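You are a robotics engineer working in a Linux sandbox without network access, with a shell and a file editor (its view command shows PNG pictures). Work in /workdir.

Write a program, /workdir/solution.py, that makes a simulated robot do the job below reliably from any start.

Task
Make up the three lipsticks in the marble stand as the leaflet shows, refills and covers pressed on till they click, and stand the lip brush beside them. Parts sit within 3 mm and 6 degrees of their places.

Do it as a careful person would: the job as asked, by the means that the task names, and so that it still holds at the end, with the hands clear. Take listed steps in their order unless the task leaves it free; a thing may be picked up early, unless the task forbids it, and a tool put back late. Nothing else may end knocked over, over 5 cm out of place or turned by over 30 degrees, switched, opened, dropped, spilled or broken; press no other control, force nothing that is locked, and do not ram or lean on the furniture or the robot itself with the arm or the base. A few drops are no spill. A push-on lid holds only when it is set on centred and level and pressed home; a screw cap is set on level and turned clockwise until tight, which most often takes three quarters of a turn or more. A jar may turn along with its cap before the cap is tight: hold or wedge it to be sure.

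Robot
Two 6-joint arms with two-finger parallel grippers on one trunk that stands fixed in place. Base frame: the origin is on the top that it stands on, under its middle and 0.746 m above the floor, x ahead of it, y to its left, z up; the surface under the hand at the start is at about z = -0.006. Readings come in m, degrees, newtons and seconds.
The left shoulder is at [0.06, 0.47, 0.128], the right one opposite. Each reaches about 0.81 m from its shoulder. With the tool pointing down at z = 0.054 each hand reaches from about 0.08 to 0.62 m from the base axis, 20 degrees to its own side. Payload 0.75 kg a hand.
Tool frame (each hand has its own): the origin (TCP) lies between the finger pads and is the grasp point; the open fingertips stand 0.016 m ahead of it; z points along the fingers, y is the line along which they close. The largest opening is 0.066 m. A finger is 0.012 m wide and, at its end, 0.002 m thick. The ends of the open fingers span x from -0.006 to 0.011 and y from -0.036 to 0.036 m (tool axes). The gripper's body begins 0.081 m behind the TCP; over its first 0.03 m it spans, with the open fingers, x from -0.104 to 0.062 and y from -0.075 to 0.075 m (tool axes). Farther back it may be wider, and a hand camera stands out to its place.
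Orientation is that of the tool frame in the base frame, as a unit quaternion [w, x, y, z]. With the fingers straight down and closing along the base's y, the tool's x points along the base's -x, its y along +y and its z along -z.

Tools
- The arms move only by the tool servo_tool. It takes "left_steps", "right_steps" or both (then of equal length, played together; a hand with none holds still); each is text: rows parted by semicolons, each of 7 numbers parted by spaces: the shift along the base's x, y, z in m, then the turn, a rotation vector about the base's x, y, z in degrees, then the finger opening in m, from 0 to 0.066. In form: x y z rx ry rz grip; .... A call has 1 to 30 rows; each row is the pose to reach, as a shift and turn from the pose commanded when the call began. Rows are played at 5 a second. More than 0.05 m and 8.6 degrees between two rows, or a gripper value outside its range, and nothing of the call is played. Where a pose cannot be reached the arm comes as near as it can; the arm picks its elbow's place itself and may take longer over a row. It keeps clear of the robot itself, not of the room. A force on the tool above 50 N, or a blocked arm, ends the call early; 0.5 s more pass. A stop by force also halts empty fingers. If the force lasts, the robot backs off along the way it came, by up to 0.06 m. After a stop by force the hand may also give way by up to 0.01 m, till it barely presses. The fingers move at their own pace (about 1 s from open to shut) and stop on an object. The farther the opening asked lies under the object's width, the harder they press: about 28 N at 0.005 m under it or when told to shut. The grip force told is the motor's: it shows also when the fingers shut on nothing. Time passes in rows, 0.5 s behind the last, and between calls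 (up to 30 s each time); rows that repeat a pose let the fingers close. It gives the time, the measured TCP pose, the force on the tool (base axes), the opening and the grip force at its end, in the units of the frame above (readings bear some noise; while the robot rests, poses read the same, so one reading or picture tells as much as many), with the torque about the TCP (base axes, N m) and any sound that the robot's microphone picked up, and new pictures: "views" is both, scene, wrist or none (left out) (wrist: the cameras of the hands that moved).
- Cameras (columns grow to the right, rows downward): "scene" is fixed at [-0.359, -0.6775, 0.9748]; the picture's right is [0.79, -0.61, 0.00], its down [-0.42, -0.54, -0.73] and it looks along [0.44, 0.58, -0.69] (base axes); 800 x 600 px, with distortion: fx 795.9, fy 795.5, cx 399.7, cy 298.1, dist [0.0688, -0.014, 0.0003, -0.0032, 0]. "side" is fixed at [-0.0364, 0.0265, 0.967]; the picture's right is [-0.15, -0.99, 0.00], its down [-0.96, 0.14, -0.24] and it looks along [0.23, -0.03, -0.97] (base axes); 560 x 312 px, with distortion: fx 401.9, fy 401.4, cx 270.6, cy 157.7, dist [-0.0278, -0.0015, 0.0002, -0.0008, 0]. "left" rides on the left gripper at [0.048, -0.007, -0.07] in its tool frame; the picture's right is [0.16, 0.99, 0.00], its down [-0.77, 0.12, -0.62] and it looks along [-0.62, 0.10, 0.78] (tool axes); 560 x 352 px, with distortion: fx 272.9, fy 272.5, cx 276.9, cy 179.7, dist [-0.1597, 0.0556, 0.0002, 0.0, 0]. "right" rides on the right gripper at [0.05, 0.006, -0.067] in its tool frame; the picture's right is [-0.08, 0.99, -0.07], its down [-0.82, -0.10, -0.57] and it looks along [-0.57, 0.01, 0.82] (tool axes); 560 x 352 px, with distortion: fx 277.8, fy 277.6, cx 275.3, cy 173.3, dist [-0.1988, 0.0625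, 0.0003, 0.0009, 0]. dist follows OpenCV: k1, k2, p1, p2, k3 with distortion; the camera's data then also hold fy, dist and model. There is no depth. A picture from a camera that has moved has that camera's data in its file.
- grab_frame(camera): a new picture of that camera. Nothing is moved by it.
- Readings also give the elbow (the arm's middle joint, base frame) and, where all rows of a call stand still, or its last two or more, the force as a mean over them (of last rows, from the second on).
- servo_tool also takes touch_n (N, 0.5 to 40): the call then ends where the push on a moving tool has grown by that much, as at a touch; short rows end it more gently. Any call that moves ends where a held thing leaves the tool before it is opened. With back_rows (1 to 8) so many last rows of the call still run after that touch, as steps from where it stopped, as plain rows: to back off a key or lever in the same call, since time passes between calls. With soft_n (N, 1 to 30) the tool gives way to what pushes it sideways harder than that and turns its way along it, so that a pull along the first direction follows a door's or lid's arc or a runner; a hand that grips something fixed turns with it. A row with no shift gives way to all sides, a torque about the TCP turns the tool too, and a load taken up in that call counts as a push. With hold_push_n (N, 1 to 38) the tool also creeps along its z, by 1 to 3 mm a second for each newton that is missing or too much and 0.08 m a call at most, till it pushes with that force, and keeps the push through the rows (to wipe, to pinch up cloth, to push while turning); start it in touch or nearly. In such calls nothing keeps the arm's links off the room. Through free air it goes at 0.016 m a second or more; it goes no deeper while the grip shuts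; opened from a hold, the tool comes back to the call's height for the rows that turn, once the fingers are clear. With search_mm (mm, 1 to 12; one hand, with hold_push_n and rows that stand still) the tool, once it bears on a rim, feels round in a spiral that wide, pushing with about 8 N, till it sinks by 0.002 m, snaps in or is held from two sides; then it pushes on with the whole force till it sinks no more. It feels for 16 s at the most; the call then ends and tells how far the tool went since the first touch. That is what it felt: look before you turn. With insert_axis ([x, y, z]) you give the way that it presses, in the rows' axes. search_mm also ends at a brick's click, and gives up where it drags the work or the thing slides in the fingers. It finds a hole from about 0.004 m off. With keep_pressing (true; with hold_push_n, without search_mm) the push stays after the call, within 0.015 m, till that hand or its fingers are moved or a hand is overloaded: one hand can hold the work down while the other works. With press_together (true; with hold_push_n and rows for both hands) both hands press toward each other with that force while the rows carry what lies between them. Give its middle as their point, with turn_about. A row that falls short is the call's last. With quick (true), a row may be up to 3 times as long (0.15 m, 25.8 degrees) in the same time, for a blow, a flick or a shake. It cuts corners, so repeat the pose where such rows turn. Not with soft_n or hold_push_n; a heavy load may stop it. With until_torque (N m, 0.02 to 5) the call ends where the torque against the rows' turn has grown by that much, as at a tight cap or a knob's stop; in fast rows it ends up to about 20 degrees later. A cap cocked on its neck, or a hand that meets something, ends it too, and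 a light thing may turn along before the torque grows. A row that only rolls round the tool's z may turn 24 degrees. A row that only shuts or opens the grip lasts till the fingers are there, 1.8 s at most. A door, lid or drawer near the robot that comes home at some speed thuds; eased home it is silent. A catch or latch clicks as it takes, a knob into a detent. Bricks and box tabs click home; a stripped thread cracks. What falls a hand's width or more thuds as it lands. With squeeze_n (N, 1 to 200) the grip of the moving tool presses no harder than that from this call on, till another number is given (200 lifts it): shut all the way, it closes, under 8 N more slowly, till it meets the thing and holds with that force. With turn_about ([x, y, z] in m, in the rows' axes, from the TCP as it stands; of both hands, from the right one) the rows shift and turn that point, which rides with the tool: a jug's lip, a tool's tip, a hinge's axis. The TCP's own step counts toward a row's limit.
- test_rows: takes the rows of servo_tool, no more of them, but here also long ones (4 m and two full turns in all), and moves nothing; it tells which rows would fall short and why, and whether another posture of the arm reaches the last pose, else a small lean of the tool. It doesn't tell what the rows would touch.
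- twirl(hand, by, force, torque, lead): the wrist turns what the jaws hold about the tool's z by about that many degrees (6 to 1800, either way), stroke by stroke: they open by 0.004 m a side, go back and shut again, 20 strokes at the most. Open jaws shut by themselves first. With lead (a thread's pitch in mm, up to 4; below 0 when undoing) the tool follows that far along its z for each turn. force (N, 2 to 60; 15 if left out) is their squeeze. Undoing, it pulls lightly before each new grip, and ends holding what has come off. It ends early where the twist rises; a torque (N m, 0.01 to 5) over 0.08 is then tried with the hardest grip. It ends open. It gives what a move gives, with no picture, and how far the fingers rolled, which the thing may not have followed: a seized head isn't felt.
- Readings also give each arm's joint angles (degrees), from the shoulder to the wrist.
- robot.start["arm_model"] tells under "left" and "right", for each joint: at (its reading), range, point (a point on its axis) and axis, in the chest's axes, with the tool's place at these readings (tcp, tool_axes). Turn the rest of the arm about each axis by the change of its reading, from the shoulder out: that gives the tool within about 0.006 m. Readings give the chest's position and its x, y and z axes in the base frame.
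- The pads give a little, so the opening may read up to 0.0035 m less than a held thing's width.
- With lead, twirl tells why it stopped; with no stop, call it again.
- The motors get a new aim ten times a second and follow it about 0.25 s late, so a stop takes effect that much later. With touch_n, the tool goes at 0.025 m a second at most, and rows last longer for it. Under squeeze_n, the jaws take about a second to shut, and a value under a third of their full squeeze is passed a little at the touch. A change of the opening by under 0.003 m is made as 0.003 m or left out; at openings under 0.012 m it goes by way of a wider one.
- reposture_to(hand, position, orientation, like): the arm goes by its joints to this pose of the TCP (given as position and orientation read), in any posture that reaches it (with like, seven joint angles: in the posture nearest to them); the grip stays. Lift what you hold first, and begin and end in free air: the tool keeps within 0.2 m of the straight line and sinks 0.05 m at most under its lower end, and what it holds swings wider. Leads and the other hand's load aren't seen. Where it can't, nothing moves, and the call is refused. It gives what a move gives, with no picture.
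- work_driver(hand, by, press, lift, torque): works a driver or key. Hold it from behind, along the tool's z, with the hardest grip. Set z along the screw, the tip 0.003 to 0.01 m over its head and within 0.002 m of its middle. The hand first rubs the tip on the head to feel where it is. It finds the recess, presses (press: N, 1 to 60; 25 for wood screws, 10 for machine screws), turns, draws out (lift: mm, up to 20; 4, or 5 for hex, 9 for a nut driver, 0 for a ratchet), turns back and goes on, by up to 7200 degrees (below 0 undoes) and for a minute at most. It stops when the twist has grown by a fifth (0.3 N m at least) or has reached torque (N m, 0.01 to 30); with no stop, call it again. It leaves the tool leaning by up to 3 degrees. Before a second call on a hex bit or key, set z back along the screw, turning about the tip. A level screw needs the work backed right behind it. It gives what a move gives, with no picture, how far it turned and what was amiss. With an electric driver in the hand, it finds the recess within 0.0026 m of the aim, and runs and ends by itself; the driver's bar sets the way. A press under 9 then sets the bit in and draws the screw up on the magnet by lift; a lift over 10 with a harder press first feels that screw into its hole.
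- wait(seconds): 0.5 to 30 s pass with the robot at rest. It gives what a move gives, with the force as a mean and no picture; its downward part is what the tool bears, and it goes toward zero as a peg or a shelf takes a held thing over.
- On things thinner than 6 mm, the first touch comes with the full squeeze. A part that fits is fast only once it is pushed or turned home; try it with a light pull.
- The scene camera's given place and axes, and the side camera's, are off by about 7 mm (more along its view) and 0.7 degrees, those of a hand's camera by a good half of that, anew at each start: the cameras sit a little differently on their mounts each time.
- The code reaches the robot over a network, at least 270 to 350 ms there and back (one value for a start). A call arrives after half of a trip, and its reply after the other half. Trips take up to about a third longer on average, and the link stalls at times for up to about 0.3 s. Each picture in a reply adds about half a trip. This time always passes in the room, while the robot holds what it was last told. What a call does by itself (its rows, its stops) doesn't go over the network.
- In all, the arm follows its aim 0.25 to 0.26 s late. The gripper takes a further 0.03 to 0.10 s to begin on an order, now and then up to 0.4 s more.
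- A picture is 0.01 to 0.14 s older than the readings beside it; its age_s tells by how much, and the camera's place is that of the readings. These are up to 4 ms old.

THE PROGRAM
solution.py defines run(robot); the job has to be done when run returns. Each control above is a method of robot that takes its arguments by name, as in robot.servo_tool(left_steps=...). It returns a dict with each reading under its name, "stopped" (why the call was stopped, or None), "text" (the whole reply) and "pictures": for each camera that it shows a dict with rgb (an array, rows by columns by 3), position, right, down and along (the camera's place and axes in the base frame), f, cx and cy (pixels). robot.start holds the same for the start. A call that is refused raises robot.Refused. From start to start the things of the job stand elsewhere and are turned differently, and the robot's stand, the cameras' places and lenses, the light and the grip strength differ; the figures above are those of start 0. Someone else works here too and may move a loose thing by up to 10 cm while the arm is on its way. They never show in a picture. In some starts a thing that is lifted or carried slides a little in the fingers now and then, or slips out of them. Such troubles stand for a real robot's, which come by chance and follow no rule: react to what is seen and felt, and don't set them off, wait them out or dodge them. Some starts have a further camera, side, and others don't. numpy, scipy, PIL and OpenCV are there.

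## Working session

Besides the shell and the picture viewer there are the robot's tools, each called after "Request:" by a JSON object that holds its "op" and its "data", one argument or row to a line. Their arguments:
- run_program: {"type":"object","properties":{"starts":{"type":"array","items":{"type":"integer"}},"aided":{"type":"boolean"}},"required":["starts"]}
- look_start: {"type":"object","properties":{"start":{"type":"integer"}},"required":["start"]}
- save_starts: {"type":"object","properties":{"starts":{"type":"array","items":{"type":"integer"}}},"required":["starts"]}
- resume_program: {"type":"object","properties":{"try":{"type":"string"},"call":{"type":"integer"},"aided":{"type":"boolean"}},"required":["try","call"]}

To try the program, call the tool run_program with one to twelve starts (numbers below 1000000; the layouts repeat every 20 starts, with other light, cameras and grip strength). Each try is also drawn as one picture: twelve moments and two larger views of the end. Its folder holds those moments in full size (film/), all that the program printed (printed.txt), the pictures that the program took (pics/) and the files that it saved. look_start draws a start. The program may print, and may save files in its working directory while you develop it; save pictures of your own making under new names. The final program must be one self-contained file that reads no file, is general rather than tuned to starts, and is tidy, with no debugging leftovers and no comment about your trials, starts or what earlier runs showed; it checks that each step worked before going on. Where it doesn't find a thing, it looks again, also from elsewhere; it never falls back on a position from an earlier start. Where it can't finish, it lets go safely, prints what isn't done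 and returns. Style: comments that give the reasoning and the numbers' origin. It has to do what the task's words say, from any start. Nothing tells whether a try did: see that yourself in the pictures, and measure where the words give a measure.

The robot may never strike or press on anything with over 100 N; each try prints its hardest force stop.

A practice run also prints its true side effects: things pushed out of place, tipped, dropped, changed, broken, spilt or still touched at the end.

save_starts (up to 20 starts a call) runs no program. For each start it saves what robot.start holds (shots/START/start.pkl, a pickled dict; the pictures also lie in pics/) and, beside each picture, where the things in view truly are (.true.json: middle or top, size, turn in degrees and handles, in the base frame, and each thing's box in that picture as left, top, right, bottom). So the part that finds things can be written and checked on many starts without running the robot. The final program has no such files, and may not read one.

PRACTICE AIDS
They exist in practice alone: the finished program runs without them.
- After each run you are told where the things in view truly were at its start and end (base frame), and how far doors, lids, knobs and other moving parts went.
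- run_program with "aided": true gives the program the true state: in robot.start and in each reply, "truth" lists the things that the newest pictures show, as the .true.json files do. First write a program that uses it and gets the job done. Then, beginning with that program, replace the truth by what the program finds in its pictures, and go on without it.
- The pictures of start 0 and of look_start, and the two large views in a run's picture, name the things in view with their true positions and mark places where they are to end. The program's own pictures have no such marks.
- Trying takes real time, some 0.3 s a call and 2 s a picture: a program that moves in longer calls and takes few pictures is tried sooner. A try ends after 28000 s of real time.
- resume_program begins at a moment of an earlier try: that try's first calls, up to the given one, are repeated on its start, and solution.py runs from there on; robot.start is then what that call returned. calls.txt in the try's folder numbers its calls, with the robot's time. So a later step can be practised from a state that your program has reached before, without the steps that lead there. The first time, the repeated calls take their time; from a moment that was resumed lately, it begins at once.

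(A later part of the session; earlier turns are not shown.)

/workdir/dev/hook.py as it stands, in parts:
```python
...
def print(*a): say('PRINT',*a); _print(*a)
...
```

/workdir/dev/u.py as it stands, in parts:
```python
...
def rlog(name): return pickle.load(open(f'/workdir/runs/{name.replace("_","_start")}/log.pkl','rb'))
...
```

```bash
cd /workdir && cat dev/t42.py; cat dev/u.py; cat dev/moves.py; ls runs | tail -12; ls runs/018_35 2>/dev/null | head
```

```text
from u import *
import lib,sys
from lib import *
np.set_printoptions(precision=0)
L=rlog(sys.argv[1]); N=int(sys.argv[2]); room=Room(Stub(L[0]['start'])); A={a.side:a for a in room.arms}
for d in L:
    if d.get('n',1e9)>=N: continue
    if 'pic' in d: a=A[d['side']]; a.zeros,a.mount,a.foot=d['cal'][:3]; last=d
    if 'aim' in d: a=A[d['side']]; a.aim,a.joints=d['aim'],d['joints']
things=[Thing(*t) for t in last['things']]; d=[d for d in L if d.get('n')==N][0]; a=A[d['side']]
rows=np.array([r.split() for r in d['args'][a.side+'_steps'].split(';')],float); S=forward(a.aim)
for r in rows:
    q=backward(nudged(S,r[:6]*np.repeat([1,DEG],3)))+SAG; B=a.balls(q,r[6]); g=[clearance(B,[t]) for t in things]
    print(q/DEG,a.tool_at(q)[:3,3]/MM,'%.0f'%(min(g)/MM),things[np.argmin(g)].kind)
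print(d['joints']/DEG,d['reply']['text'][:300])
import json,pickle,numpy as np,cv2
from scipy.spatial.transform import Rotation as Ro
def load(s):
    d=pickle.load(open(f'/workdir/shots/{s}/start.pkl','rb'))
    T={}
    for c in d['pictures']:
        for t in json.load(open(f'/workdir/shots/{s}/pics/000_{c}.true.json'))['things']:
            T[(t['name'],tuple(t['centre']))]=t
    return d,list(T.values())
def proj(p,X):
    R=np.array([p['right'],p['down'],p['along']]); Y=(np.asarray(X)-p['position'])@R.T
    x=Y[...,0]/Y[...,2]; y=Y[...,1]/Y[...,2]; r2=x*x+y*y; k1,k2,p1,p2,k3=p['dist']
    g=1+k1*r2+k2*r2*r2
    xd=x*g+2*p1*x*y+p2*(r2+2*x*x); yd=y*g+p1*(r2+2*y*y)+2*p2*x*y
    return np.stack([p['f']*xd+p['cx'],p['fy']*yd+p['cy']],-1)
def save(n,im): cv2.imwrite(f'/workdir/v/{n}.png',np.ascontiguousarray(im[...,::-1]) if im.ndim==3 else im)
def grid(ims,n):
    h=max(i.shape[0] for i in ims); w=max(i.shape[1] for i in ims); r=-(-len(ims)//n)
    o=np.zeros((r*h,n*w,3),np.uint8)
    for k,i in enumerate(ims): o[k//n*h:k//n*h+i.shape[0],k%n*w:k%n*w+i.shape[1]]=i if i.ndim==3 else i[...,None]
    return o
def logs(s,run='007'): return pickle.load(open(f'/workdir/runs/{run}_start{s}/log.pkl','rb'))
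def tagged(L,word): return [(d,h,p) for d in L if word in d['tag'] for h,p in d['pictures'].items()]
def gam(im,g=.6): return (255*(np.clip(im,0,255)/255.)**g).astype(np.uint8)
np.set_printoptions(suppress=True,linewidth=200,precision=4)
DATA=(5,0,1,2,3,7,8,12,14,17)
class Stub:
    def __init__(s,st): s.start=st
def draw(p,things,z=1,others=(),box=None,g=1):
    from lib import Outline
    im=cv2.resize(gam(p.rgb,g),None,fx=z,fy=z,interpolation=cv2.INTER_CUBIC)
    cs,_=cv2.findContours(cv2.resize(1-p.clear,None,fx=z,fy=z),cv2.RETR_LIST,1); cv2.drawContours(im,cs,-1,(255,0,255))
    for t in things:
        for u in Outline(t,p,[o for o in others if o is not t],2).pixels: cv2.circle(im,tuple(int(round((v+.5)*z-.5)) for v in u),int(z>2),(0,255,0),-1)
    if box is not None:
        c=(p.project(box[0])+.5)*z-.5; im=cv2.getRectSubPix(im,(box[1],box[1]),tuple(float(round(v)) for v in c))
    return im
def world(s):
    """calibrated arms, stand and all hand pictures of data run s"""
    import lib
    L=logs(s); cal,S,size=pickle.load(open(f'/tmp/cal{s}.pkl','rb')); arms={h:lib.Arm(Stub(L[0]),h) for h in cal}; P=[]
    for h,a in arms.items(): a.zeros,a.mount,a.foot=cal[h]
    for d in L:
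        for h,p in d['pictures'].items():
            if h in arms: arms[h].gap=d[h+'_finger_gap']; P.append(lib.Picture(p,arms[h])); P[-1].tag=d['tag']; P[-1].raw=p['rgb']
    S=lib.Thing('stand',S,size)
    for a in arms.values(): a.white=np.median([lib.marble_colour(S,p) for p in P if p.tag=='cal '+a.side],0)
    return arms,S,P
def true_room(s):
    import lib
    from lib import Thing,pose,rot_z,rot_y,rot_x,DEG
    d,T=load(s); room=lib.Room(Stub(d)); get=lambda n:[t for t in T if t['name'].endswith(n)]
    st=get('stand')[0]; size=st['size'][0]/.17; room.table=st['foot_top_z'][0]; room.unknown_height=.06
    blk=lambda k,t:Thing(k,pose([*t['centre'][:2],t['foot_top_z'][1]],rot_z(t['yaw']*DEG)),size)
    room.stand=blk('stand',st); room.rack=blk('rack',get('rack')[0]) if get('rack') else None; lf=get('leaflet')[0]
    room.leaflet=Thing('leaflet',pose([*lf['centre'][:2],room.table],rot_z(lf['yaw']*DEG))@pose([0,-.0965,0],rot_x(62*DEG))@pose([0,.1525,0]))
    room.loose=[Thing(k,pose(t['centre'],rot_z(t['yaw']*DEG)@rot_y(t['tilt']*DEG)),size) for k in('case','refill','cover','brush') for t in get(k)]
    for a in room.arms: a.joints=lib.TUCKED.copy()
    return room
def rlog(name): return pickle.load(open(f'/workdir/runs/{name.replace("_","_start")}/log.pkl','rb'))
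def rpic(L,n):
    """the last picture at or before call n, with what the program knew then"""
    import lib
    d=[d for d in L if 'pic' in d and d['n']<=n][-1]; a=lib.Arm(Stub(L[0]['start']),d['side']); a.zeros,a.mount,a.foot,a.white,a.gap=d['cal']
    raw=cv2.imdecode(d['pic']['rgb'],1); p=lib.Picture(dict(d['pic'],rgb=raw),a); p.raw=raw; p.d=d; p.n=d['n']
    p.things=[lib.Thing(*t) for t in d['things']]; p.held=[lib.Thing(*t) for t in d['held']]; p.stand=next((t for t in p.things if t.kind=='stand'),None)
    return p
def crop(p,place,w=90,z=4,things=(),others=(),g=.7):
    from lib import Outline
    c=np.round(p.project(place)); im=cv2.resize(gam(cv2.getRectSubPix(p.raw,(w+1,w+1),tuple(map(float,c))),g),None,fx=z,fy=z,interpolation=cv2.INTER_CUBIC)
    for t in things:
        for u in Outline(t,p,[o for o in others if o is not t],2).pixels:
            x,y=np.round((u-c+w/2+.5)*z-.5).astype(int)
            if 0<=x<im.shape[1] and 0<=y<im.shape[0]: im[y:y+2,x:x+2]=(0,255,0)
    cv2.putText(im,str(getattr(p,'n','')),(3,14),0,.5,(255,255,0)); return im
def truth_at(L,lo,hi):
    """true things shown in calls lo..hi (latest wins)"""
    T=[]
    for d in L:
        if lo<=d.get('n',-1)<=hi:
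            for t in d['reply'].get('truth') or []:
                single=not t['name'].endswith(('case','refill','cover'))
                T=[o for o in T if not(o['name']==t['name'] and (single or np.linalg.norm(np.subtract(o['centre'],t['centre']))<.008))]+[t]
    return T
def groups(L,word):
    """lists of call numbers of the pictures taken within each call of a function"""
    G=[[]]
    for d in L:
        if 'pic' in d and word in d['stack']: G[-1].append(d['n'])
        elif G[-1] and ('n' in d and word not in d['stack'] or 'say' in d and word in d['say'].lower()): G.append([])
    return [g for g in G if g]
def true_in(p,kind,near,T=None):
    """true part nearest to a place, carried into the program's frame by way of the stand"""
    import lib
    from lib import pose,rot_z,rot_y,DEG
    T=T or p.d['reply']['truth']; st=[t for t in T if t['name'].endswith('stand')][0]
    M=p.stand.pose@np.linalg.inv(pose([*st['centre'][:2],st['foot_top_z'][1]],rot_z(st['yaw']*DEG)))
    c=[lib.Thing(kind,M@pose(t['centre'],rot_z(t['yaw']*DEG)@rot_y(t['tilt']*DEG*(t['tilt']>10))),p.stand.size) for t in T if t['name'].endswith(kind)]
    return min(c,key=lambda t:np.linalg.norm(t.place-near))
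def upright_crop(p,t,z=4.5,half=(22,62),things=()):
    import lib
    a,b=p.project(t.point([[0,0,-.05],[0,0,.05]])); d=(b-a)/100; c=p.project(t.place); e=np.array([-d[1],d[0]])
    xs,ys=np.arange(-half[0],half[0],1/z),np.arange(half[1],-half[1],-1/z)
    px=c+xs[None,:,None]*e+ys[:,None,None]*d
    im=gam(cv2.remap(p.raw,px.astype(np.float32),None,cv2.INTER_CUBIC),.6)
    for th in things:
        for u in lib.Outline(th,p,(),2).pixels:
            x,y=((u-c)@e/(d@d)+half[0])*z,(half[1]-(u-c)@d/(d@d))*z; cv2.circle(im,(int(x),int(y)),1,(0,255,0),-1)
    cv2.putText(im,str(p.n),(3,14),0,.5,(255,255,0)); return im
import sys; from u import *
from lib import *
np.set_printoptions(precision=0)
for run in sys.argv[1:]:
  L=rlog(run); known=[]; print('==',run)
  for d in [dict(n=0,reply=L[0]['start'],stack=[])]+[d for d in L if 'n' in d]:
    for t in d['reply'].get('truth') or []:
        c=np.array(t['centre']); same=[k for k in known if k['name']==t['name']]
        k=min(same,key=lambda k:length(k['c']-c)) if same else None
        single=not t['name'].endswith(('case','refill','cover'))
        if k is None or (not single and d['n']==0 and length(k['c']-c)>.003): known.append(dict(name=t['name'],c=c,yaw=t['yaw'],n=d['n'])); continue
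        if single:
            if length(k['c']-c)>.006 and 'brush' not in t['name']: print(k['n'],'->',d['n'],t['name'],k['c']/MM,k['yaw'],'->',c/MM,t['yaw'],[x for x in d['stack'] if x not in('g','_pl','send','play','call','_pic')][-3:]); k.update(c=c,yaw=t['yaw'])
            k['n']=d['n']
017_start31
017_start32
017_start34
017_start38
018_start20
018_start25
018_start27
018_start28
018_start33
018_start35
018_start36
018_start39
```

```bash
cd /workdir/dev; export OMP_NUM_THREADS=1 OPENBLAS_NUM_THREADS=1; python t42.py 018_35 1931; python moves.py 018_35; cat > t43.py <<'E'
from u import *
import sys
L=rlog(sys.argv[1]); a,b=int(sys.argv[2]),int(sys.argv[3])
for d in L:
    if a<=d.get('n',-1)<=b and d['reply'].get('truth'):
        print(d['n'],[(t['name'].split()[-1][-6:],np.round(np.array(t['centre'])*1000,1).tolist(),t['yaw'],t['tilt']) for t in d['reply']['truth'] if t['name'].endswith(('stand','cover','case','rack'))])
E
python t43.py 018_35 1925 1980; python - <<'E'
from u import *
L=rlog('018_35')
for d in L:
    if d.get('n') in (1929,1930,1931): print(d['reply']['text'][:900]); print()
E
```

```text
[ 51.  48.  48.  50.  84. -92.] [292.  62. 117.] 14 cover
[ 52.  47.  50.  49.  84. -86.] [287.  60. 119.] 14 cover
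[ 52.  45.  52.  48.  83. -81.] [283.  57. 122.] 15 cover
[ 53.  44.  54.  47.  83. -75.] [278.  55. 124.] 16 cover
[ 53.  42.  56.  46.  82. -70.] [274.  52. 126.] 18 cover
[ 54.  41.  58.  44.  81. -64.] [269.  48. 128.] 19 cover
[ 54.  39.  59.  43.  81. -59.] [265.  45. 131.] 22 cover
[ 55.  38.  61.  42.  80. -53.] [260.  41. 133.] 27 cover
[ 55.  36.  63.  41.  79. -48.] [256.  37. 135.] 30 refill
[ 56.  35.  65.  40.  79. -42.] [251.  33. 137.] 32 refill
[ 56.  33.  67.  39.  78. -37.] [247.  29. 138.] 34 refill
[ 57.  31.  68.  38.  78. -31.] [242.  24. 140.] 38 refill
[ 57.  30.  70.  36.  77. -26.] [238.  19. 142.] 38 refill
[ 58.  28.  72.  35.  76. -20.] [233.  14. 144.] 39 refill
[ 58.  27.  74.  34.  76. -15.] [229.   9. 145.] 41 refill
[59. 25. 76. 33. 75. -9.] [225.   4. 146.] 43 refill
[59. 24. 78. 32. 74. -4.] [221.  -2. 148.] 45 refill
[60. 22. 79. 31. 74.  2.] [217.  -8. 149.] 49 refill
[60. 21. 81. 30. 73.  7.] [213. -14. 150.] 53 refill
[61. 19. 83. 28. 73. 13.] [209. -20. 151.] 59 refill
[61. 20. 83. 28. 72. 13.] t: 4618.6
left_position: [0.3009, 0.4706, 0.3031]
left_orientation: [0.059, 0.002, 0.998, -0.002]
left_force: [0.6, -0.1, -3.0]
left_moment: [-0.06, -0.14, -0.02]
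left_finger_gap: 0.0655
left_gripper_force: 0.1
left_joint angles: [-0.3, -24.9, 0.0, 100.2, 0.3, 98.0, -0.6]
left_elbow: [-0.0132, 0.47,
== 018_35
290 -> 291 marble lipstick stand [235.  14.  10.] -131.0 -> [242.  27.  10.] -131.0 ['feel_in', 'settle', 'creep']
293 -> 294 marble lipstick stand [242.  27.  10.] -131.0 -> [248.  32.  10.] -131.0 ['feel_in', 'settle', 'creep']
1023 -> 1024 marble lipstick stand [248.  32.  10.] -131.0 -> [252.  27.  10.] -131.0 ['feel_in', 'settle', 'creep']
1930 -> 1931 marble lipstick stand [252.  27.  10.] -131.0 -> [242.   5.  10.] -131.0 ['_travel', 'travel', 'follow']
1925 [('stand', [255.0, 22.0, 10.0], -130.0, 0), ('case', [292.0, 66.0, 28.0], 140.0, 0), ('case', [266.0, 35.0, 28.0], 50.0, 0), ('case', [240.0, 4.0, 28.0], -40.0, 0), ('cover', [292.0, 66.0, 63.0], -40.0, 0), ('cover', [153.0, -178.0, 13.0], -100.0, 101), ('cover', [339.0, -134.0, 14.0], 68.0, 90), ('rack', [367.0, 21.0, 6.0], -87.0, 0)]
1926 [('stand', [255.0, 22.0, 10.0], -130.0, 0), ('case', [292.0, 66.0, 28.0], 140.0, 0), ('case', [266.0, 35.0, 28.0], 50.0, 0), ('case', [240.0, 4.0, 28.0], -40.0, 0), ('cover', [292.0, 66.0, 63.0], -40.0, 0), ('cover', [153.0, -178.0, 13.0], -100.0, 101), ('cover', [339.0, -134.0, 14.0], 68.0, 90), ('rack', [367.0, 21.0, 6.0], -87.0, 0)]
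1927 [('stand', [255.0, 22.0, 10.0], -130.0, 0), ('case', [292.0, 66.0, 28.0], 140.0, 0), ('case', [266.0, 35.0, 28.0], 50.0, 0), ('case', [240.0, 4.0, 28.0], -40.0, 0), ('cover', [292.0, 66.0, 63.0], -40.0, 0), ('cover', [153.0, -178.0, 13.0], -100.0, 101), ('cover', [339.0, -134.0, 14.0], 68.0, 90), ('rack', [367.0, 21.0, 6.0], -87.0, 0)]
1928 [('stand', [255.0, 22.0, 10.0], -130.0, 0), ('case', [292.0, 66.0, 28.0], 140.0, 0), ('case', [266.0, 35.0, 28.0], 50.0, 0), ('case', [240.0, 4.0, 28.0], -40.0, 0), ('cover', [292.0, 66.0, 63.0], -40.0, 0), ('cover', [153.0, -178.0, 13.0], -100.0, 101), ('cover', [339.0, -134.0, 14.0], 68.0, 90), ('rack', [367.0, 21.0, 6.0], -87.0, 0)]
1929 [('stand', [255.0, 22.0, 10.0], -130.0, 0), ('case', [292.0, 66.0, 28.0], 140.0, 0), ('case', [266.0, 35.0, 28.0], 50.0, 0), ('case', [240.0, 4.0, 28.0], -40.0, 0), ('cover', [292.0, 66.0, 63.0], -40.0, 0), ('cover', [153.0, -178.0, 13.0], -100.0, 101), ('cover', [339.0, -134.0, 14.0], 68.0, 90), ('rack', [367.0, 21.0, 6.0], -87.0, 0)]
1930 [('stand', [255.0, 22.0, 10.0], -130.0, 0), ('case', [292.0, 66.0, 28.0], 140.0, 0), ('case', [266.0, 35.0, 28.0], 50.0, 0), ('case', [240.0, 4.0, 28.0], -40.0, 0), ('cover', [292.0, 66.0, 63.0], -40.0, 0), ('cover', [153.0, -178.0, 13.0], -100.0, 101), ('cover', [339.0, -134.0, 14.0], 68.0, 90), ('rack', [367.0, 21.0, 6.0], -87.0, 0)]
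1931 [('stand', [242.0, 5.0, 10.0], -131.0, 0), ('case', [279.0, 49.0, 28.0], 139.0, 0), ('case', [253.0, 18.0, 28.0], 49.0, 0), ('case', [227.0, -12.0, 28.0], -41.0, 0), ('cover', [279.0, 49.0, 64.0], -40.0, 0), ('cover', [153.0, -178.0, 13.0], -100.0, 101), ('cover', [339.0, -134.0, 14.0], 68.0, 90), ('rack', [367.0, 21.0, 6.0], -87.0, 0)]
1932 [('stand', [242.0, 5.0, 10.0], -131.0, 0), ('case', [279.0, 49.0, 28.0], 139.0, 0), ('case', [253.0, 18.0, 28.0], 49.0, 0), ('case', [227.0, -12.0, 28.0], -41.0, 0), ('cover', [279.0, 49.0, 64.0], -40.0, 0), ('cover', [153.0, -178.0, 13.0], -100.0, 101), ('cover', [339.0, -134.0, 14.0], 68.0, 90), ('rack', [367.0, 21.0, 6.0], -87.0, 0)]
1933 [('stand', [242.0, 5.0, 10.0], -131.0, 0), ('case', [279.0, 49.0, 28.0], 139.0, 0), ('case', [253.0, 18.0, 28.0], 49.0, 0), ('case', [227.0, -12.0, 28.0], -41.0, 0), ('cover', [279.0, 49.0, 64.0], -40.0, 0), ('cover', [153.0, -178.0, 13.0], -100.0, 101), ('cover', [339.0, -134.0, 14.0], 68.0, 90), ('rack', [367.0, 21.0, 6.0], -87.0, 0)]
1934 [('stand', [242.0, 5.0, 10.0], -131.0, 0), ('case', [279.0, 49.0, 28.0], 139.0, 0), ('case', [253.0, 18.0, 28.0], 49.0, 0), ('case', [227.0, -12.0, 28.0], -41.0, 0), ('cover', [279.0, 49.0, 64.0], -40.0, 0), ('cover', [153.0, -178.0, 13.0], -100.0, 101), ('cover', [339.0, -134.0, 14.0], 68.0, 90), ('rack', [367.0, 21.0, 6.0], -87.0, 0)]
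1935 [('stand', [242.0, 5.0, 10.0], -131.0, 0), ('case', [279.0, 49.0, 28.0], 139.0, 0), ('case', [253.0, 18.0, 28.0], 49.0, 0), ('case', [227.0, -12.0, 28.0], -41.0, 0), ('cover', [279.0, 49.0, 64.0], -40.0, 0), ('cover', [153.0, -178.0, 13.0], -100.0, 101), ('cover', [339.0, -134.0, 14.0], 68.0, 90), ('rack', [367.0, 21.0, 6.0], -87.0, 0)]
1936 [('stand', [242.0, 5.0, 10.0], -131.0, 0), ('case', [279.0, 49.0, 28.0], 139.0, 0), ('case', [253.0, 18.0, 28.0], 49.0, 0), ('case', [227.0, -12.0, 28.0], -41.0, 0), ('cover', [279.0, 49.0, 64.0], -40.0, 0), ('cover', [153.0, -178.0, 13.0], -100.0, 101), ('cover', [339.0, -134.0, 14.0], 68.0, 90), ('rack', [367.0, 21.0, 6.0], -87.0, 0)]
1937 [('stand', [242.0, 5.0, 10.0], -131.0, 0), ('case', [279.0, 49.0, 28.0], 139.0, 0), ('case', [253.0, 18.0, 28.0], 49.0, 0), ('case', [227.0, -12.0, 28.0], -41.0, 0), ('cover', [279.0, 49.0, 64.0], -40.0, 0), ('cover', [153.0, -178.0, 13.0], -100.0, 101), ('cover', [339.0, -134.0, 14.0], 68.0, 90), ('rack', [367.0, 21.0, 6.0], -87.0, 0)]
1938 [('stand', [242.0, 5.0, 10.0], -131.0, 0), ('case', [279.0, 49.0, 28.0], 139.0, 0), ('case', [253.0, 18.0, 28.0], 49.0, 0), ('case', [227.0, -12.0, 28.0], -41.0, 0), ('cover', [279.0, 49.0, 64.0], -40.0, 0), ('cover', [153.0, -178.0, 13.0], -100.0, 101), ('cover', [339.0, -134.0, 14.0], 68.0, 90), ('rack', [367.0, 21.0, 6.0], -87.0, 0)]
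1939 [('stand', [242.0, 5.0, 10.0], -131.0, 0), ('case', [279.0, 49.0, 28.0], 139.0, 0), ('case', [253.0, 18.0, 28.0], 49.0, 0), ('case', [227.0, -12.0, 28.0], -41.0, 0), ('cover', [279.0, 49.0, 64.0], -40.0, 0), ('cover', [153.0, -178.0, 13.0], -100.0, 101), ('cover', [339.0, -134.0, 14.0], 68.0, 90), ('rack', [367.0, 21.0, 6.0], -87.0, 0)]
1940 [('stand', [242.0, 5.0, 10.0], -131.0, 0), ('case', [279.0, 49.0, 28.0], 139.0, 0), ('case', [253.0, 18.0, 28.0], 49.0, 0), ('case', [227.0, -12.0, 28.0], -41.0, 0), ('cover', [279.0, 49.0, 64.0], -40.0, 0), ('cover', [153.0, -178.0, 13.0], -100.0, 101), ('cover', [339.0, -134.0, 14.0], 68.0, 90), ('rack', [367.0, 21.0, 6.0], -87.0, 0)]
1941 [('stand', [242.0, 5.0, 10.0], -131.0, 0), ('case', [279.0, 49.0, 28.0], 139.0, 0), ('case', [253.0, 18.0, 28.0], 49.0, 0), ('case', [227.0, -12.0, 28.0], -41.0, 0), ('cover', [279.0, 49.0, 64.0], -40.0, 0), ('cover', [154.0, -177.0, 14.0], -100.0, 100), ('cover', [339.0, -134.0, 14.0], 67.0, 90), ('rack', [367.0, 21.0, 6.0], -87.0, 0)]
1942 [('stand', [242.0, 5.0, 10.0], -131.0, 0), ('case', [279.0, 49.0, 28.0], 139.0, 0), ('case', [253.0, 18.0, 28.0], 49.0, 0), ('case', [227.0, -12.0, 28.0], -41.0, 0), ('cover', [279.0, 49.0, 64.0], -40.0, 0), ('cover', [154.0, -179.0, 35.0], -100.0, 100), ('cover', [339.0, -134.0, 14.0], 67.0, 90), ('rack', [367.0, 21.0, 6.0], -87.0, 0)]
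1943 [('stand', [242.0, 5.0, 10.0], -131.0, 0), ('case', [279.0, 49.0, 28.0], 139.0, 0), ('case', [253.0, 18.0, 28.0], 49.0, 0), ('case', [227.0, -12.0, 28.0], -41.0, 0), ('cover', [279.0, 49.0, 64.0], -40.0, 0), ('cover', [153.0, -181.0, 90.0], -99.0, 100), ('cover', [339.0, -134.0, 14.0], 67.0, 90), ('rack', [367.0, 21.0, 6.0], -87.0, 0)]
1944 [('stand', [242.0, 5.0, 10.0], -131.0, 0), ('case', [279.0, 49.0, 28.0], 139.0, 0), ('case', [253.0, 18.0, 28.0], 49.0, 0), ('case', [227.0, -12.0, 28.0], -41.0, 0), ('cover', [279.0, 49.0, 64.0], -40.0, 0), ('cover', [253.0, -230.0, 84.0], 159.0, 88), ('cover', [339.0, -134.0, 14.0], 67.0, 90), ('rack', [367.0, 21.0, 6.0], -87.0, 0)]
1945 [('stand', [242.0, 5.0, 10.0], -131.0, 0), ('case', [279.0, 49.0, 28.0], 139.0, 0), ('case', [253.0, 18.0, 28.0], 49.0, 0), ('case', [227.0, -12.0, 28.0], -41.0, 0), ('cover', [279.0, 49.0, 64.0], -40.0, 0), ('cover', [257.0, -227.0, 37.0], 178.0, 88), ('cover', [339.0, -134.0, 14.0], 67.0, 90), ('rack', [367.0, 21.0, 6.0], -87.0, 0)]
1946 [('stand', [242.0, 5.0, 10.0], -131.0, 0), ('case', [279.0, 49.0, 28.0], 139.0, 0), ('case', [253.0, 18.0, 28.0], 49.0, 0), ('case', [227.0, -12.0, 28.0], -41.0, 0), ('cover', [279.0, 49.0, 64.0], -40.0, 0), ('cover', [255.0, -230.0, 16.0], 141.0, 89), ('cover', [339.0, -134.0, 14.0], 67.0, 90), ('rack', [367.0, 21.0, 6.0], -87.0, 0)]
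1947 [('stand', [242.0, 5.0, 10.0], -131.0, 0), ('case', [279.0, 49.0, 28.0], 139.0, 0), ('case', [253.0, 18.0, 28.0], 49.0, 0), ('case', [227.0, -12.0, 28.0], -41.0, 0), ('cover', [279.0, 49.0, 64.0], -40.0, 0), ('cover', [255.0, -229.0, 8.0], 139.0, 89), ('cover', [339.0, -134.0, 14.0], 67.0, 90), ('rack', [367.0, 21.0, 6.0], -87.0, 0)]
1948 [('stand', [242.0, 5.0, 10.0], -131.0, 0), ('case', [279.0, 49.0, 28.0], 139.0, 0), ('case', [253.0, 18.0, 28.0], 49.0, 0), ('case', [227.0, -12.0, 28.0], -41.0, 0), ('cover', [279.0, 49.0, 64.0], -40.0, 0), ('cover', [255.0, -229.0, 8.0], 139.0, 89), ('cover', [339.0, -134.0, 14.0], 67.0, 90), ('rack', [367.0, 21.0, 6.0], -87.0, 0)]
1949 [('stand', [242.0, 5.0, 10.0], -131.0, 0), ('case', [279.0, 49.0, 28.0], 139.0, 0), ('case', [253.0, 18.0, 28.0], 49.0, 0), ('case', [227.0, -12.0, 28.0], -41.0, 0), ('cover', [279.0, 49.0, 64.0], -40.0, 0), ('cover', [255.0, -229.0, 8.0], 180.0, 90), ('cover', [339.0, -134.0, 14.0], 67.0, 90), ('rack', [367.0, 21.0, 6.0], -87.0, 0)]
1950 [('stand', [242.0, 5.0, 10.0], -131.0, 0), ('case', [279.0, 49.0, 28.0], 139.0, 0), ('case', [253.0, 18.0, 28.0], 49.0, 0), ('case', [227.0, -12.0, 28.0], -41.0, 0), ('cover', [279.0, 49.0, 64.0], -40.0, 0), ('cover', [255.0, -229.0, 8.0], 180.0, 90), ('cover', [339.0, -134.0, 14.0], 67.0, 90), ('rack', [367.0, 21.0, 6.0], -87.0, 0)]
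1951 [('stand', [242.0, 5.0, 10.0], -131.0, 0), ('case', [279.0, 49.0, 28.0], 139.0, 0), ('case', [253.0, 18.0, 28.0], 49.0, 0), ('case', [227.0, -12.0, 28.0], -41.0, 0), ('cover', [279.0, 49.0, 64.0], -40.0, 0), ('cover', [255.0, -229.0, 8.0], 180.0, 90), ('cover', [339.0, -134.0, 14.0], 67.0, 90), ('rack', [367.0, 21.0, 6.0], -87.0, 0)]
1952 [('stand', [242.0, 5.0, 10.0], -131.0, 0), ('case', [279.0, 49.0, 28.0], 139.0, 0), ('case', [253.0, 18.0, 28.0], 49.0, 0), ('case', [227.0, -12.0, 28.0], -41.0, 0), ('cover', [279.0, 49.0, 64.0], -40.0, 0), ('cover', [255.0, -229.0, 8.0], 180.0, 90), ('cover', [339.0, -134.0, 14.0], 67.0, 90), ('rack', [367.0, 21.0, 6.0], -87.0, 0)]
1953 [('stand', [242.0, 5.0, 10.0], -131.0, 0), ('case', [279.0, 49.0, 28.0], 139.0, 0), ('case', [253.0, 18.0, 28.0], 49.0, 0), ('case', [227.0, -12.0, 28.0], -41.0, 0), ('cover', [279.0, 49.0, 64.0], -40.0, 0), ('cover', [255.0, -229.0, 8.0], 180.0, 90), ('cover', [339.0, -134.0, 14.0], 67.0, 90), ('rack', [367.0, 21.0, 6.0], -87.0, 0)]
1954 [('stand', [242.0, 5.0, 10.0], -131.0, 0), ('case', [279.0, 49.0, 28.0], 139.0, 0), ('case', [253.0, 18.0, 28.0], 49.0, 0), ('case', [227.0, -12.0, 28.0], -41.0, 0), ('cover', [279.0, 49.0, 64.0], -40.0, 0), ('cover', [255.0, -229.0, 8.0], 180.0, 90), ('cover', [339.0, -134.0, 14.0], 67.0, 90), ('rack', [367.0, 21.0, 6.0], -87.0, 0)]
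1955 [('stand', [242.0, 5.0, 10.0], -131.0, 0), ('case', [279.0, 49.0, 28.0], 139.0, 0), ('case', [253.0, 18.0, 28.0], 49.0, 0), ('case', [227.0, -12.0, 28.0], -41.0, 0), ('cover', [279.0, 49.0, 64.0], -40.0, 0), ('cover', [255.0, -229.0, 8.0], 180.0, 90), ('cover', [339.0, -134.0, 14.0], 67.0, 90), ('rack', [367.0, 21.0, 6.0], -87.0, 0)]
1956 [('stand', [242.0, 5.0, 10.0], -131.0, 0), ('case', [279.0, 49.0, 28.0], 139.0, 0), ('case', [253.0, 18.0, 28.0], 49.0, 0), ('case', [227.0, -12.0, 28.0], -41.0, 0), ('cover', [279.0, 49.0, 64.0], -40.0, 0), ('cover', [255.0, -229.0, 8.0], 180.0, 90), ('cover', [339.0, -134.0, 14.0], 67.0, 90), ('rack', [367.0, 21.0, 6.0], -87.0, 0)]
1957 [('stand', [242.0, 5.0, 10.0], -131.0, 0), ('case', [279.0, 49.0, 28.0], 139.0, 0), ('case', [253.0, 18.0, 28.0], 49.0, 0), ('case', [227.0, -12.0, 28.0], -41.0, 0), ('cover', [279.0, 49.0, 64.0], -40.0, 0), ('cover', [255.0, -229.0, 8.0], 180.0, 90), ('cover', [339.0, -134.0, 14.0], 67.0, 90), ('rack', [367.0, 21.0, 6.0], -87.0, 0)]
1958 [('stand', [242.0, 5.0, 10.0], -131.0, 0), ('case', [279.0, 49.0, 28.0], 139.0, 0), ('case', [253.0, 18.0, 28.0], 49.0, 0), ('case', [227.0, -12.0, 28.0], -41.0, 0), ('cover', [279.0, 49.0, 64.0], -40.0, 0), ('cover', [255.0, -229.0, 8.0], 180.0, 90), ('cover', [339.0, -134.0, 14.0], 67.0, 90), ('rack', [367.0, 21.0, 6.0], -87.0, 0)]
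1959 [('stand', [242.0, 5.0, 10.0], -131.0, 0), ('case', [279.0, 49.0, 28.0], 139.0, 0), ('case', [253.0, 18.0, 28.0], 49.0, 0), ('case', [227.0, -12.0, 28.0], -41.0, 0), ('cover', [279.0, 49.0, 64.0], -40.0, 0), ('cover', [255.0, -229.0, 8.0], 180.0, 90), ('cover', [339.0, -134.0, 14.0], 67.0, 90), ('rack', [367.0, 21.0, 6.0], -87.0, 0)]
1960 [('stand', [242.0, 5.0, 10.0], -131.0, 0), ('case', [279.0, 49.0, 28.0], 139.0, 0), ('case', [253.0, 18.0, 28.0], 49.0, 0), ('case', [227.0, -12.0, 28.0], -41.0, 0), ('cover', [279.0, 49.0, 64.0], -40.0, 0), ('cover', [255.0, -229.0, 8.0], 180.0, 90), ('cover', [339.0, -134.0, 14.0], 67.0, 90), ('rack', [367.0, 21.0, 6.0], -87.0, 0)]
1961 [('stand', [242.0, 5.0, 10.0], -131.0, 0), ('case', [279.0, 49.0, 28.0], 139.0, 0), ('case', [253.0, 18.0, 28.0], 49.0, 0), ('case', [227.0, -12.0, 28.0], -41.0, 0), ('cover', [279.0, 49.0, 64.0], -40.0, 0), ('cover', [255.0, -229.0, 8.0], 180.0, 90), ('cover', [339.0, -134.0, 14.0], 67.0, 90), ('rack', [367.0, 21.0, 6.0], -87.0, 0)]
1962 [('stand', [242.0, 5.0, 10.0], -131.0, 0), ('case', [279.0, 49.0, 28.0], 139.0, 0), ('case', [253.0, 18.0, 28.0], 49.0, 0), ('case', [227.0, -12.0, 28.0], -41.0, 0), ('cover', [279.0, 49.0, 64.0], -40.0, 0), ('cover', [255.0, -229.0, 8.0], 180.0, 90), ('cover', [339.0, -134.0, 14.0], 67.0, 90), ('rack', [367.0, 21.0, 6.0], -87.0, 0)]
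1963 [('stand', [242.0, 5.0, 10.0], -131.0, 0), ('case', [279.0, 49.0, 28.0], 139.0, 0), ('case', [253.0, 18.0, 28.0], 49.0, 0), ('case', [227.0, -12.0, 28.0], -41.0, 0), ('cover', [279.0, 49.0, 64.0], -40.0, 0), ('cover', [255.0, -229.0, 8.0], 180.0, 90), ('cover', [339.0, -134.0, 14.0], 67.0, 90), ('rack', [367.0, 21.0, 6.0], -87.0, 0)]
1964 [('stand', [242.0, 5.0, 10.0], -131.0, 0), ('case', [279.0, 49.0, 28.0], 139.0, 0), ('case', [253.0, 18.0, 28.0], 49.0, 0), ('case', [227.0, -12.0, 28.0], -41.0, 0), ('cover', [279.0, 49.0, 64.0], -40.0, 0), ('cover', [255.0, -229.0, 8.0], 180.0, 90), ('cover', [339.0, -134.0, 14.0], 67.0, 90), ('rack', [367.0, 21.0, 6.0], -87.0, 0)]
1965 [('stand', [242.0, 5.0, 10.0], -131.0, 0), ('case', [279.0, 49.0, 28.0], 139.0, 0), ('case', [253.0, 18.0, 28.0], 49.0, 0), ('case', [227.0, -12.0, 28.0], -41.0, 0), ('cover', [279.0, 49.0, 64.0], -40.0, 0), ('cover', [255.0, -229.0, 8.0], 180.0, 90), ('cover', [339.0, -134.0, 14.0], 67.0, 90), ('rack', [367.0, 21.0, 6.0], -87.0, 0)]
1966 [('stand', [242.0, 5.0, 10.0], -131.0, 0), ('case', [279.0, 49.0, 28.0], 139.0, 0), ('case', [253.0, 18.0, 28.0], 49.0, 0), ('case', [227.0, -12.0, 28.0], -41.0, 0), ('cover', [279.0, 49.0, 64.0], -40.0, 0), ('cover', [255.0, -229.0, 8.0], 180.0, 90), ('cover', [339.0, -134.0, 14.0], 67.0, 90), ('rack', [367.0, 21.0, 6.0], -87.0, 0)]
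1967 [('stand', [242.0, 5.0, 10.0], -131.0, 0), ('case', [279.0, 49.0, 28.0], 139.0, 0), ('case', [253.0, 18.0, 28.0], 49.0, 0), ('case', [227.0, -12.0, 28.0], -41.0, 0), ('cover', [279.0, 49.0, 64.0], -40.0, 0), ('cover', [255.0, -229.0, 8.0], 180.0, 90), ('cover', [339.0, -134.0, 14.0], 67.0, 90), ('rack', [367.0, 21.0, 6.0], -87.0, 0)]
1968 [('stand', [242.0, 5.0, 10.0], -131.0, 0), ('case', [279.0, 49.0, 28.0], 139.0, 0), ('case', [253.0, 18.0, 28.0], 49.0, 0), ('case', [227.0, -12.0, 28.0], -41.0, 0), ('cover', [279.0, 49.0, 64.0], -40.0, 0), ('cover', [255.0, -229.0, 8.0], 121.0, 90), ('cover', [339.0, -134.0, 14.0], 67.0, 90), ('rack', [367.0, 21.0, 6.0], -87.0, 0)]
1969 [('stand', [242.0, 5.0, 10.0], -131.0, 0), ('case', [279.0, 49.0, 28.0], 139.0, 0), ('case', [253.0, 18.0, 28.0], 49.0, 0), ('case', [227.0, -12.0, 28.0], -41.0, 0), ('cover', [279.0, 49.0, 64.0], -40.0, 0), ('cover', [255.0, -230.0, 31.0], -20.0, 90), ('cover', [339.0, -134.0, 14.0], 67.0, 90), ('rack', [367.0, 21.0, 6.0], -87.0, 0)]
1970 [('stand', [242.0, 5.0, 10.0], -131.0, 0), ('case', [279.0, 49.0, 28.0], 139.0, 0), ('case', [253.0, 18.0, 28.0], 49.0, 0), ('case', [227.0, -12.0, 28.0], -41.0, 0), ('cover', [279.0, 49.0, 64.0], -40.0, 0), ('cover', [254.0, -231.0, 73.0], 27.0, 91), ('cover', [339.0, -134.0, 14.0], 67.0, 90), ('rack', [367.0, 21.0, 6.0], -87.0, 0)]
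1971 [('stand', [242.0, 5.0, 10.0], -131.0, 0), ('case', [279.0, 49.0, 28.0], 139.0, 0), ('case', [253.0, 18.0, 28.0], 49.0, 0), ('case', [227.0, -12.0, 28.0], -41.0, 0), ('cover', [279.0, 49.0, 64.0], -40.0, 0), ('cover', [255.0, -6.0, 160.0], -136.0, 5), ('cover', [339.0, -134.0, 14.0], 67.0, 90), ('rack', [367.0, 21.0, 6.0], -87.0, 0)]
1972 [('stand', [242.0, 5.0, 10.0], -131.0, 0), ('case', [279.0, 49.0, 28.0], 139.0, 0), ('case', [253.0, 18.0, 28.0], 49.0, 0), ('case', [227.0, -12.0, 28.0], -41.0, 0), ('cover', [279.0, 49.0, 64.0], -40.0, 0), ('cover', [264.0, 32.0, 127.0], -130.0, 0), ('cover', [339.0, -134.0, 14.0], 67.0, 90), ('rack', [367.0, 21.0, 6.0], -87.0, 0)]
1973 [('stand', [242.0, 5.0, 10.0], -131.0, 0), ('case', [279.0, 49.0, 28.0], 139.0, 0), ('case', [253.0, 18.0, 28.0], 49.0, 0), ('case', [227.0, -12.0, 28.0], -41.0, 0), ('cover', [279.0, 49.0, 64.0], -40.0, 0), ('cover', [265.0, 32.0, 127.0], -130.0, 0), ('cover', [339.0, -134.0, 14.0], 67.0, 90), ('rack', [367.0, 21.0, 6.0], -87.0, 0)]
1974 [('stand', [242.0, 5.0, 10.0], -131.0, 0), ('case', [279.0, 49.0, 28.0], 139.0, 0), ('case', [253.0, 18.0, 28.0], 49.0, 0), ('case', [227.0, -12.0, 28.0], -41.0, 0), ('cover', [279.0, 49.0, 64.0], -40.0, 0), ('cover', [265.0, 32.0, 127.0], -130.0, 0), ('cover', [339.0, -134.0, 14.0], 67.0, 90), ('rack', [367.0, 21.0, 6.0], -87.0, 0)]
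1975 [('stand', [242.0, 5.0, 10.0], -131.0, 0), ('case', [279.0, 49.0, 28.0], 139.0, 0), ('case', [253.0, 18.0, 28.0], 49.0, 0), ('case', [227.0, -12.0, 28.0], -41.0, 0), ('cover', [279.0, 49.0, 64.0], -40.0, 0), ('cover', [265.0, 32.0, 127.0], -130.0, 0), ('cover', [339.0, -134.0, 14.0], 67.0, 90), ('rack', [367.0, 21.0, 6.0], -87.0, 0)]
1976 [('stand', [242.0, 5.0, 10.0], -131.0, 0), ('case', [279.0, 49.0, 28.0], 139.0, 0), ('case', [253.0, 18.0, 28.0], 49.0, 0), ('case', [227.0, -12.0, 28.0], -41.0, 0), ('cover', [279.0, 49.0, 64.0], -40.0, 0), ('cover', [265.0, 32.0, 127.0], -130.0, 0), ('cover', [339.0, -134.0, 14.0], 67.0, 90), ('rack', [367.0, 21.0, 6.0], -87.0, 0)]
1977 [('stand', [242.0, 5.0, 10.0], -131.0, 0), ('case', [279.0, 49.0, 28.0], 139.0, 0), ('case', [253.0, 18.0, 28.0], 49.0, 0), ('case', [227.0, -12.0, 28.0], -41.0, 0), ('cover', [279.0, 49.0, 64.0], -40.0, 0), ('cover', [265.0, 32.0, 127.0], -130.0, 0), ('cover', [339.0, -134.0, 14.0], 67.0, 90), ('rack', [367.0, 21.0, 6.0], -87.0, 0)]
1978 [('stand', [242.0, 5.0, 10.0], -131.0, 0), ('case', [279.0, 49.0, 28.0], 139.0, 0), ('case', [253.0, 18.0, 28.0], 49.0, 0), ('case', [227.0, -12.0, 28.0], -41.0, 0), ('cover', [279.0, 49.0, 64.0], -40.0, 0), ('cover', [265.0, 32.0, 127.0], -130.0, 0), ('cover', [339.0, -134.0, 14.0], 67.0, 90), ('rack', [367.0, 21.0, 6.0], -87.0, 0)]
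1979 [('stand', [242.0, 5.0, 10.0], -131.0, 0), ('case', [279.0, 49.0, 28.0], 139.0, 0), ('case', [253.0, 18.0, 28.0], 49.0, 0), ('case', [227.0, -12.0, 28.0], -41.0, 0), ('cover', [279.0, 49.0, 64.0], -40.0, 0), ('cover', [264.0, 32.0, 126.0], -130.0, 0), ('cover', [339.0, -134.0, 14.0], 67.0, 90), ('rack', [367.0, 21.0, 6.0], -87.0, 0)]
1980 [('stand', [242.0, 5.0, 10.0], -131.0, 0), ('case', [279.0, 49.0, 28.0], 139.0, 0), ('case', [253.0, 18.0, 28.0], 49.0, 0), ('case', [227.0, -12.0, 28.0], -41.0, 0), ('cover', [279.0, 49.0, 64.0], -40.0, 0), ('cover', [264.0, 30.0, 128.0], -130.0, 1), ('cover', [339.0, -134.0, 14.0], 67.0, 90), ('rack', [367.0, 21.0, 6.0], -87.0, 0)]
t: 4608.3
left_position: [0.35, 0.361, 0.2459]
left_orientation: [0.051, 0.358, 0.923, -0.131]
left_force: [1.0, -0.3, -1.1]
left_moment: [-0.07, -0.1, 0.03]
left_finger_gap: 0.0655
left_gripper_force: 0.1
left_joint angles: [10.5, -12.1, 0.0, 101.4, 15.9, 87.9, -32.2]
left_elbow: [0.0549, 0.4712, 0.4341]
right_position: [0.295, 0.0667, 0.1173]
right_orientation: [-0.135, 0.844, -0.332, -0.399]
right_force: [-2.1, -2.4, -2.4]
right_moment: [0.09, -0.03, -0.11]
right_finger_gap: 0.0376
right_gripper_force: 0.1
right_joint angles: [51.3, 48.5, 0.0, 48.5, 50.1, 84.4, -91.6]
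right_elbow: [0.2251, -0.2638, 0.282]
left joints allow a turn about the tool's z of: [140.0, -200.0]
chest position: [-0.0, -0.0002, 0.128]
chest axes: [[1.0, 0.0, 0.0], [0.0, 1.0, 0.0], [0.0, 0.0, 1.0]]

t: 4611.3
left_position: [0.3009, 0.4706, 0.303]
left_orientation: [0.059, 0.002, 0.998, -0.002]
left_force: [1.6, 0.5, -2.2]
left_mean force: [0.46, -0.08, -2.26]
left_moment: [-0.04, -0.14, -0.04]
left_finger_gap: 0.0655
left_gripper_force: 0.1
left_joint angles: [-0.3, -24.9, 0.0, 100.2, 0.3, 98.0, -0.6]
left_elbow: [-0.0132, 0.47, 0.425]
right_position: [0.295, 0.0667, 0.1173]
right_orientation: [-0.135, 0.844, -0.332, -0.399]
right_force: [-1.4, -2.0, -1.5]
right_mean force: [-1.93, -1.68, -1.39]
right_moment: [0.1, -0.02, -0.04]
right_finger_gap: 0.0376
right_gripper_force: 0.0
right_joint angles: [51.3, 48.5, 0.0, 48.5, 50.1, 84.4, -91.6]
right_elbow: [0.2251, -0.2638, 0.282]
left joints allow a turn about the tool's z of: [170.0, -170.0]
chest position: [-0.0, -0.0002, 0.128]
chest axes: [[1.0, 0.0, 0.0], [0.0, 1.0, 0.0], [0.0, 0.0, 1.0]]

t: 4618.6
left_position: [0.3009, 0.4706, 0.3031]
left_orientation: [0.059, 0.002, 0.998, -0.002]
left_force: [0.6, -0.1, -3.0]
left_moment: [-0.06, -0.14, -0.02]
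left_finger_gap: 0.0655
left_gripper_force: 0.1
left_joint angles: [-0.3, -24.9, 0.0, 100.2, 0.3, 98.0, -0.6]
left_elbow: [-0.0132, 0.47, 0.425]
right_position: [0.2135, -0.0134, 0.145]
right_orientation: [-0.108, -0.334, 0.912, 0.214]
right_force: [3.8, 5.5, 0.0]
right_moment: [-0.03, 0.07, 0.06]
right_finger_gap: 0.0344
right_gripper_force: 0.0
right_joint angles: [60.6, 20.1, 0.0, 82.9, 28.4, 72.2, 12.6]
right_elbow: [0.1381, -0.332, 0.3889]
right joints allow a turn about the tool's z of: [160.0, -180.0]
chest position: [-0.0, -0.0002, 0.128]
chest axes: [[1.0, 0.0, 0.0], [0.0, 1.0, 0.0], [0.0, 0.0, 1.0]]
heard: pop
```

```bash
cd /workdir; grep -l "pop" runs/*/say.txt | while read f; do echo $f; grep -B2 -A2 "pop" $f | cut -c1-160; done | head -80
```

```text
runs/012_start0/say.txt
[337 779s] SOUND heard snap
[337 779s]  sink True [0.3 -1.0 2.1]F4 P[0.4 -1.8 1.8]F10 P[0.1 -1.7 0.5]F17
[342 786s] SOUND heard pop
[342 786s] STOPPED stopped in row 2 (left hand): the force on the tool passed its limit at 55 N (the readings are from after the stop); the commanded pose is no
[343 788s]  sliptest [-0.0 -1.0 1.1]F-1 P[0.3 -2.2 -0.8]F26 P[0.3 -3.0 -1.2]F35 P[0.5 -3.5 -1.3]F43 P[0.7 -3.6 -0.7]F4 P[0.6 -3.9 0.5]F-1
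runs/012_start18/say.txt
[365 877s] SOUND heard snap
[365 877s]  sink True [-0.1 -1.4 1.6]F7 P[0.1 -1.6 1.4]F14 P[0.2 -1.1 0.2]F19
[370 884s] SOUND heard pop
[370 884s] STOPPED stopped in row 2 (left hand): the force on the tool passed its limit at 62 N (the readings are from after the stop); the commanded pose is no
[371 886s]  sliptest [0.3 -1.2 0.4]F1 P[0.3 -1.9 0.2]F30 P[0.3 -1.8 -1.0]F37 P[0.2 -1.9 -1.4]F45 P[0.2 -1.7 -0.9]F2 P[-0.1 -2.1 0.1]F-1
runs/018_start35/say.txt
[1928 4602s]  DONE True true [-60.7 0.1 40.1] y0 t0 stand [-0.6 -0.2 0.1]
[1930 4611s] PLAN white cover MOVE right c1.7 lean 14 -0 w23
[1931 4619s] SOUND heard pop
[1935 4627s]  look 0.65 [0.2 -0.1 -0.4 0.0 -0.0 0.4]
[1943 4643s]  gap 21.6 of 22.7
```

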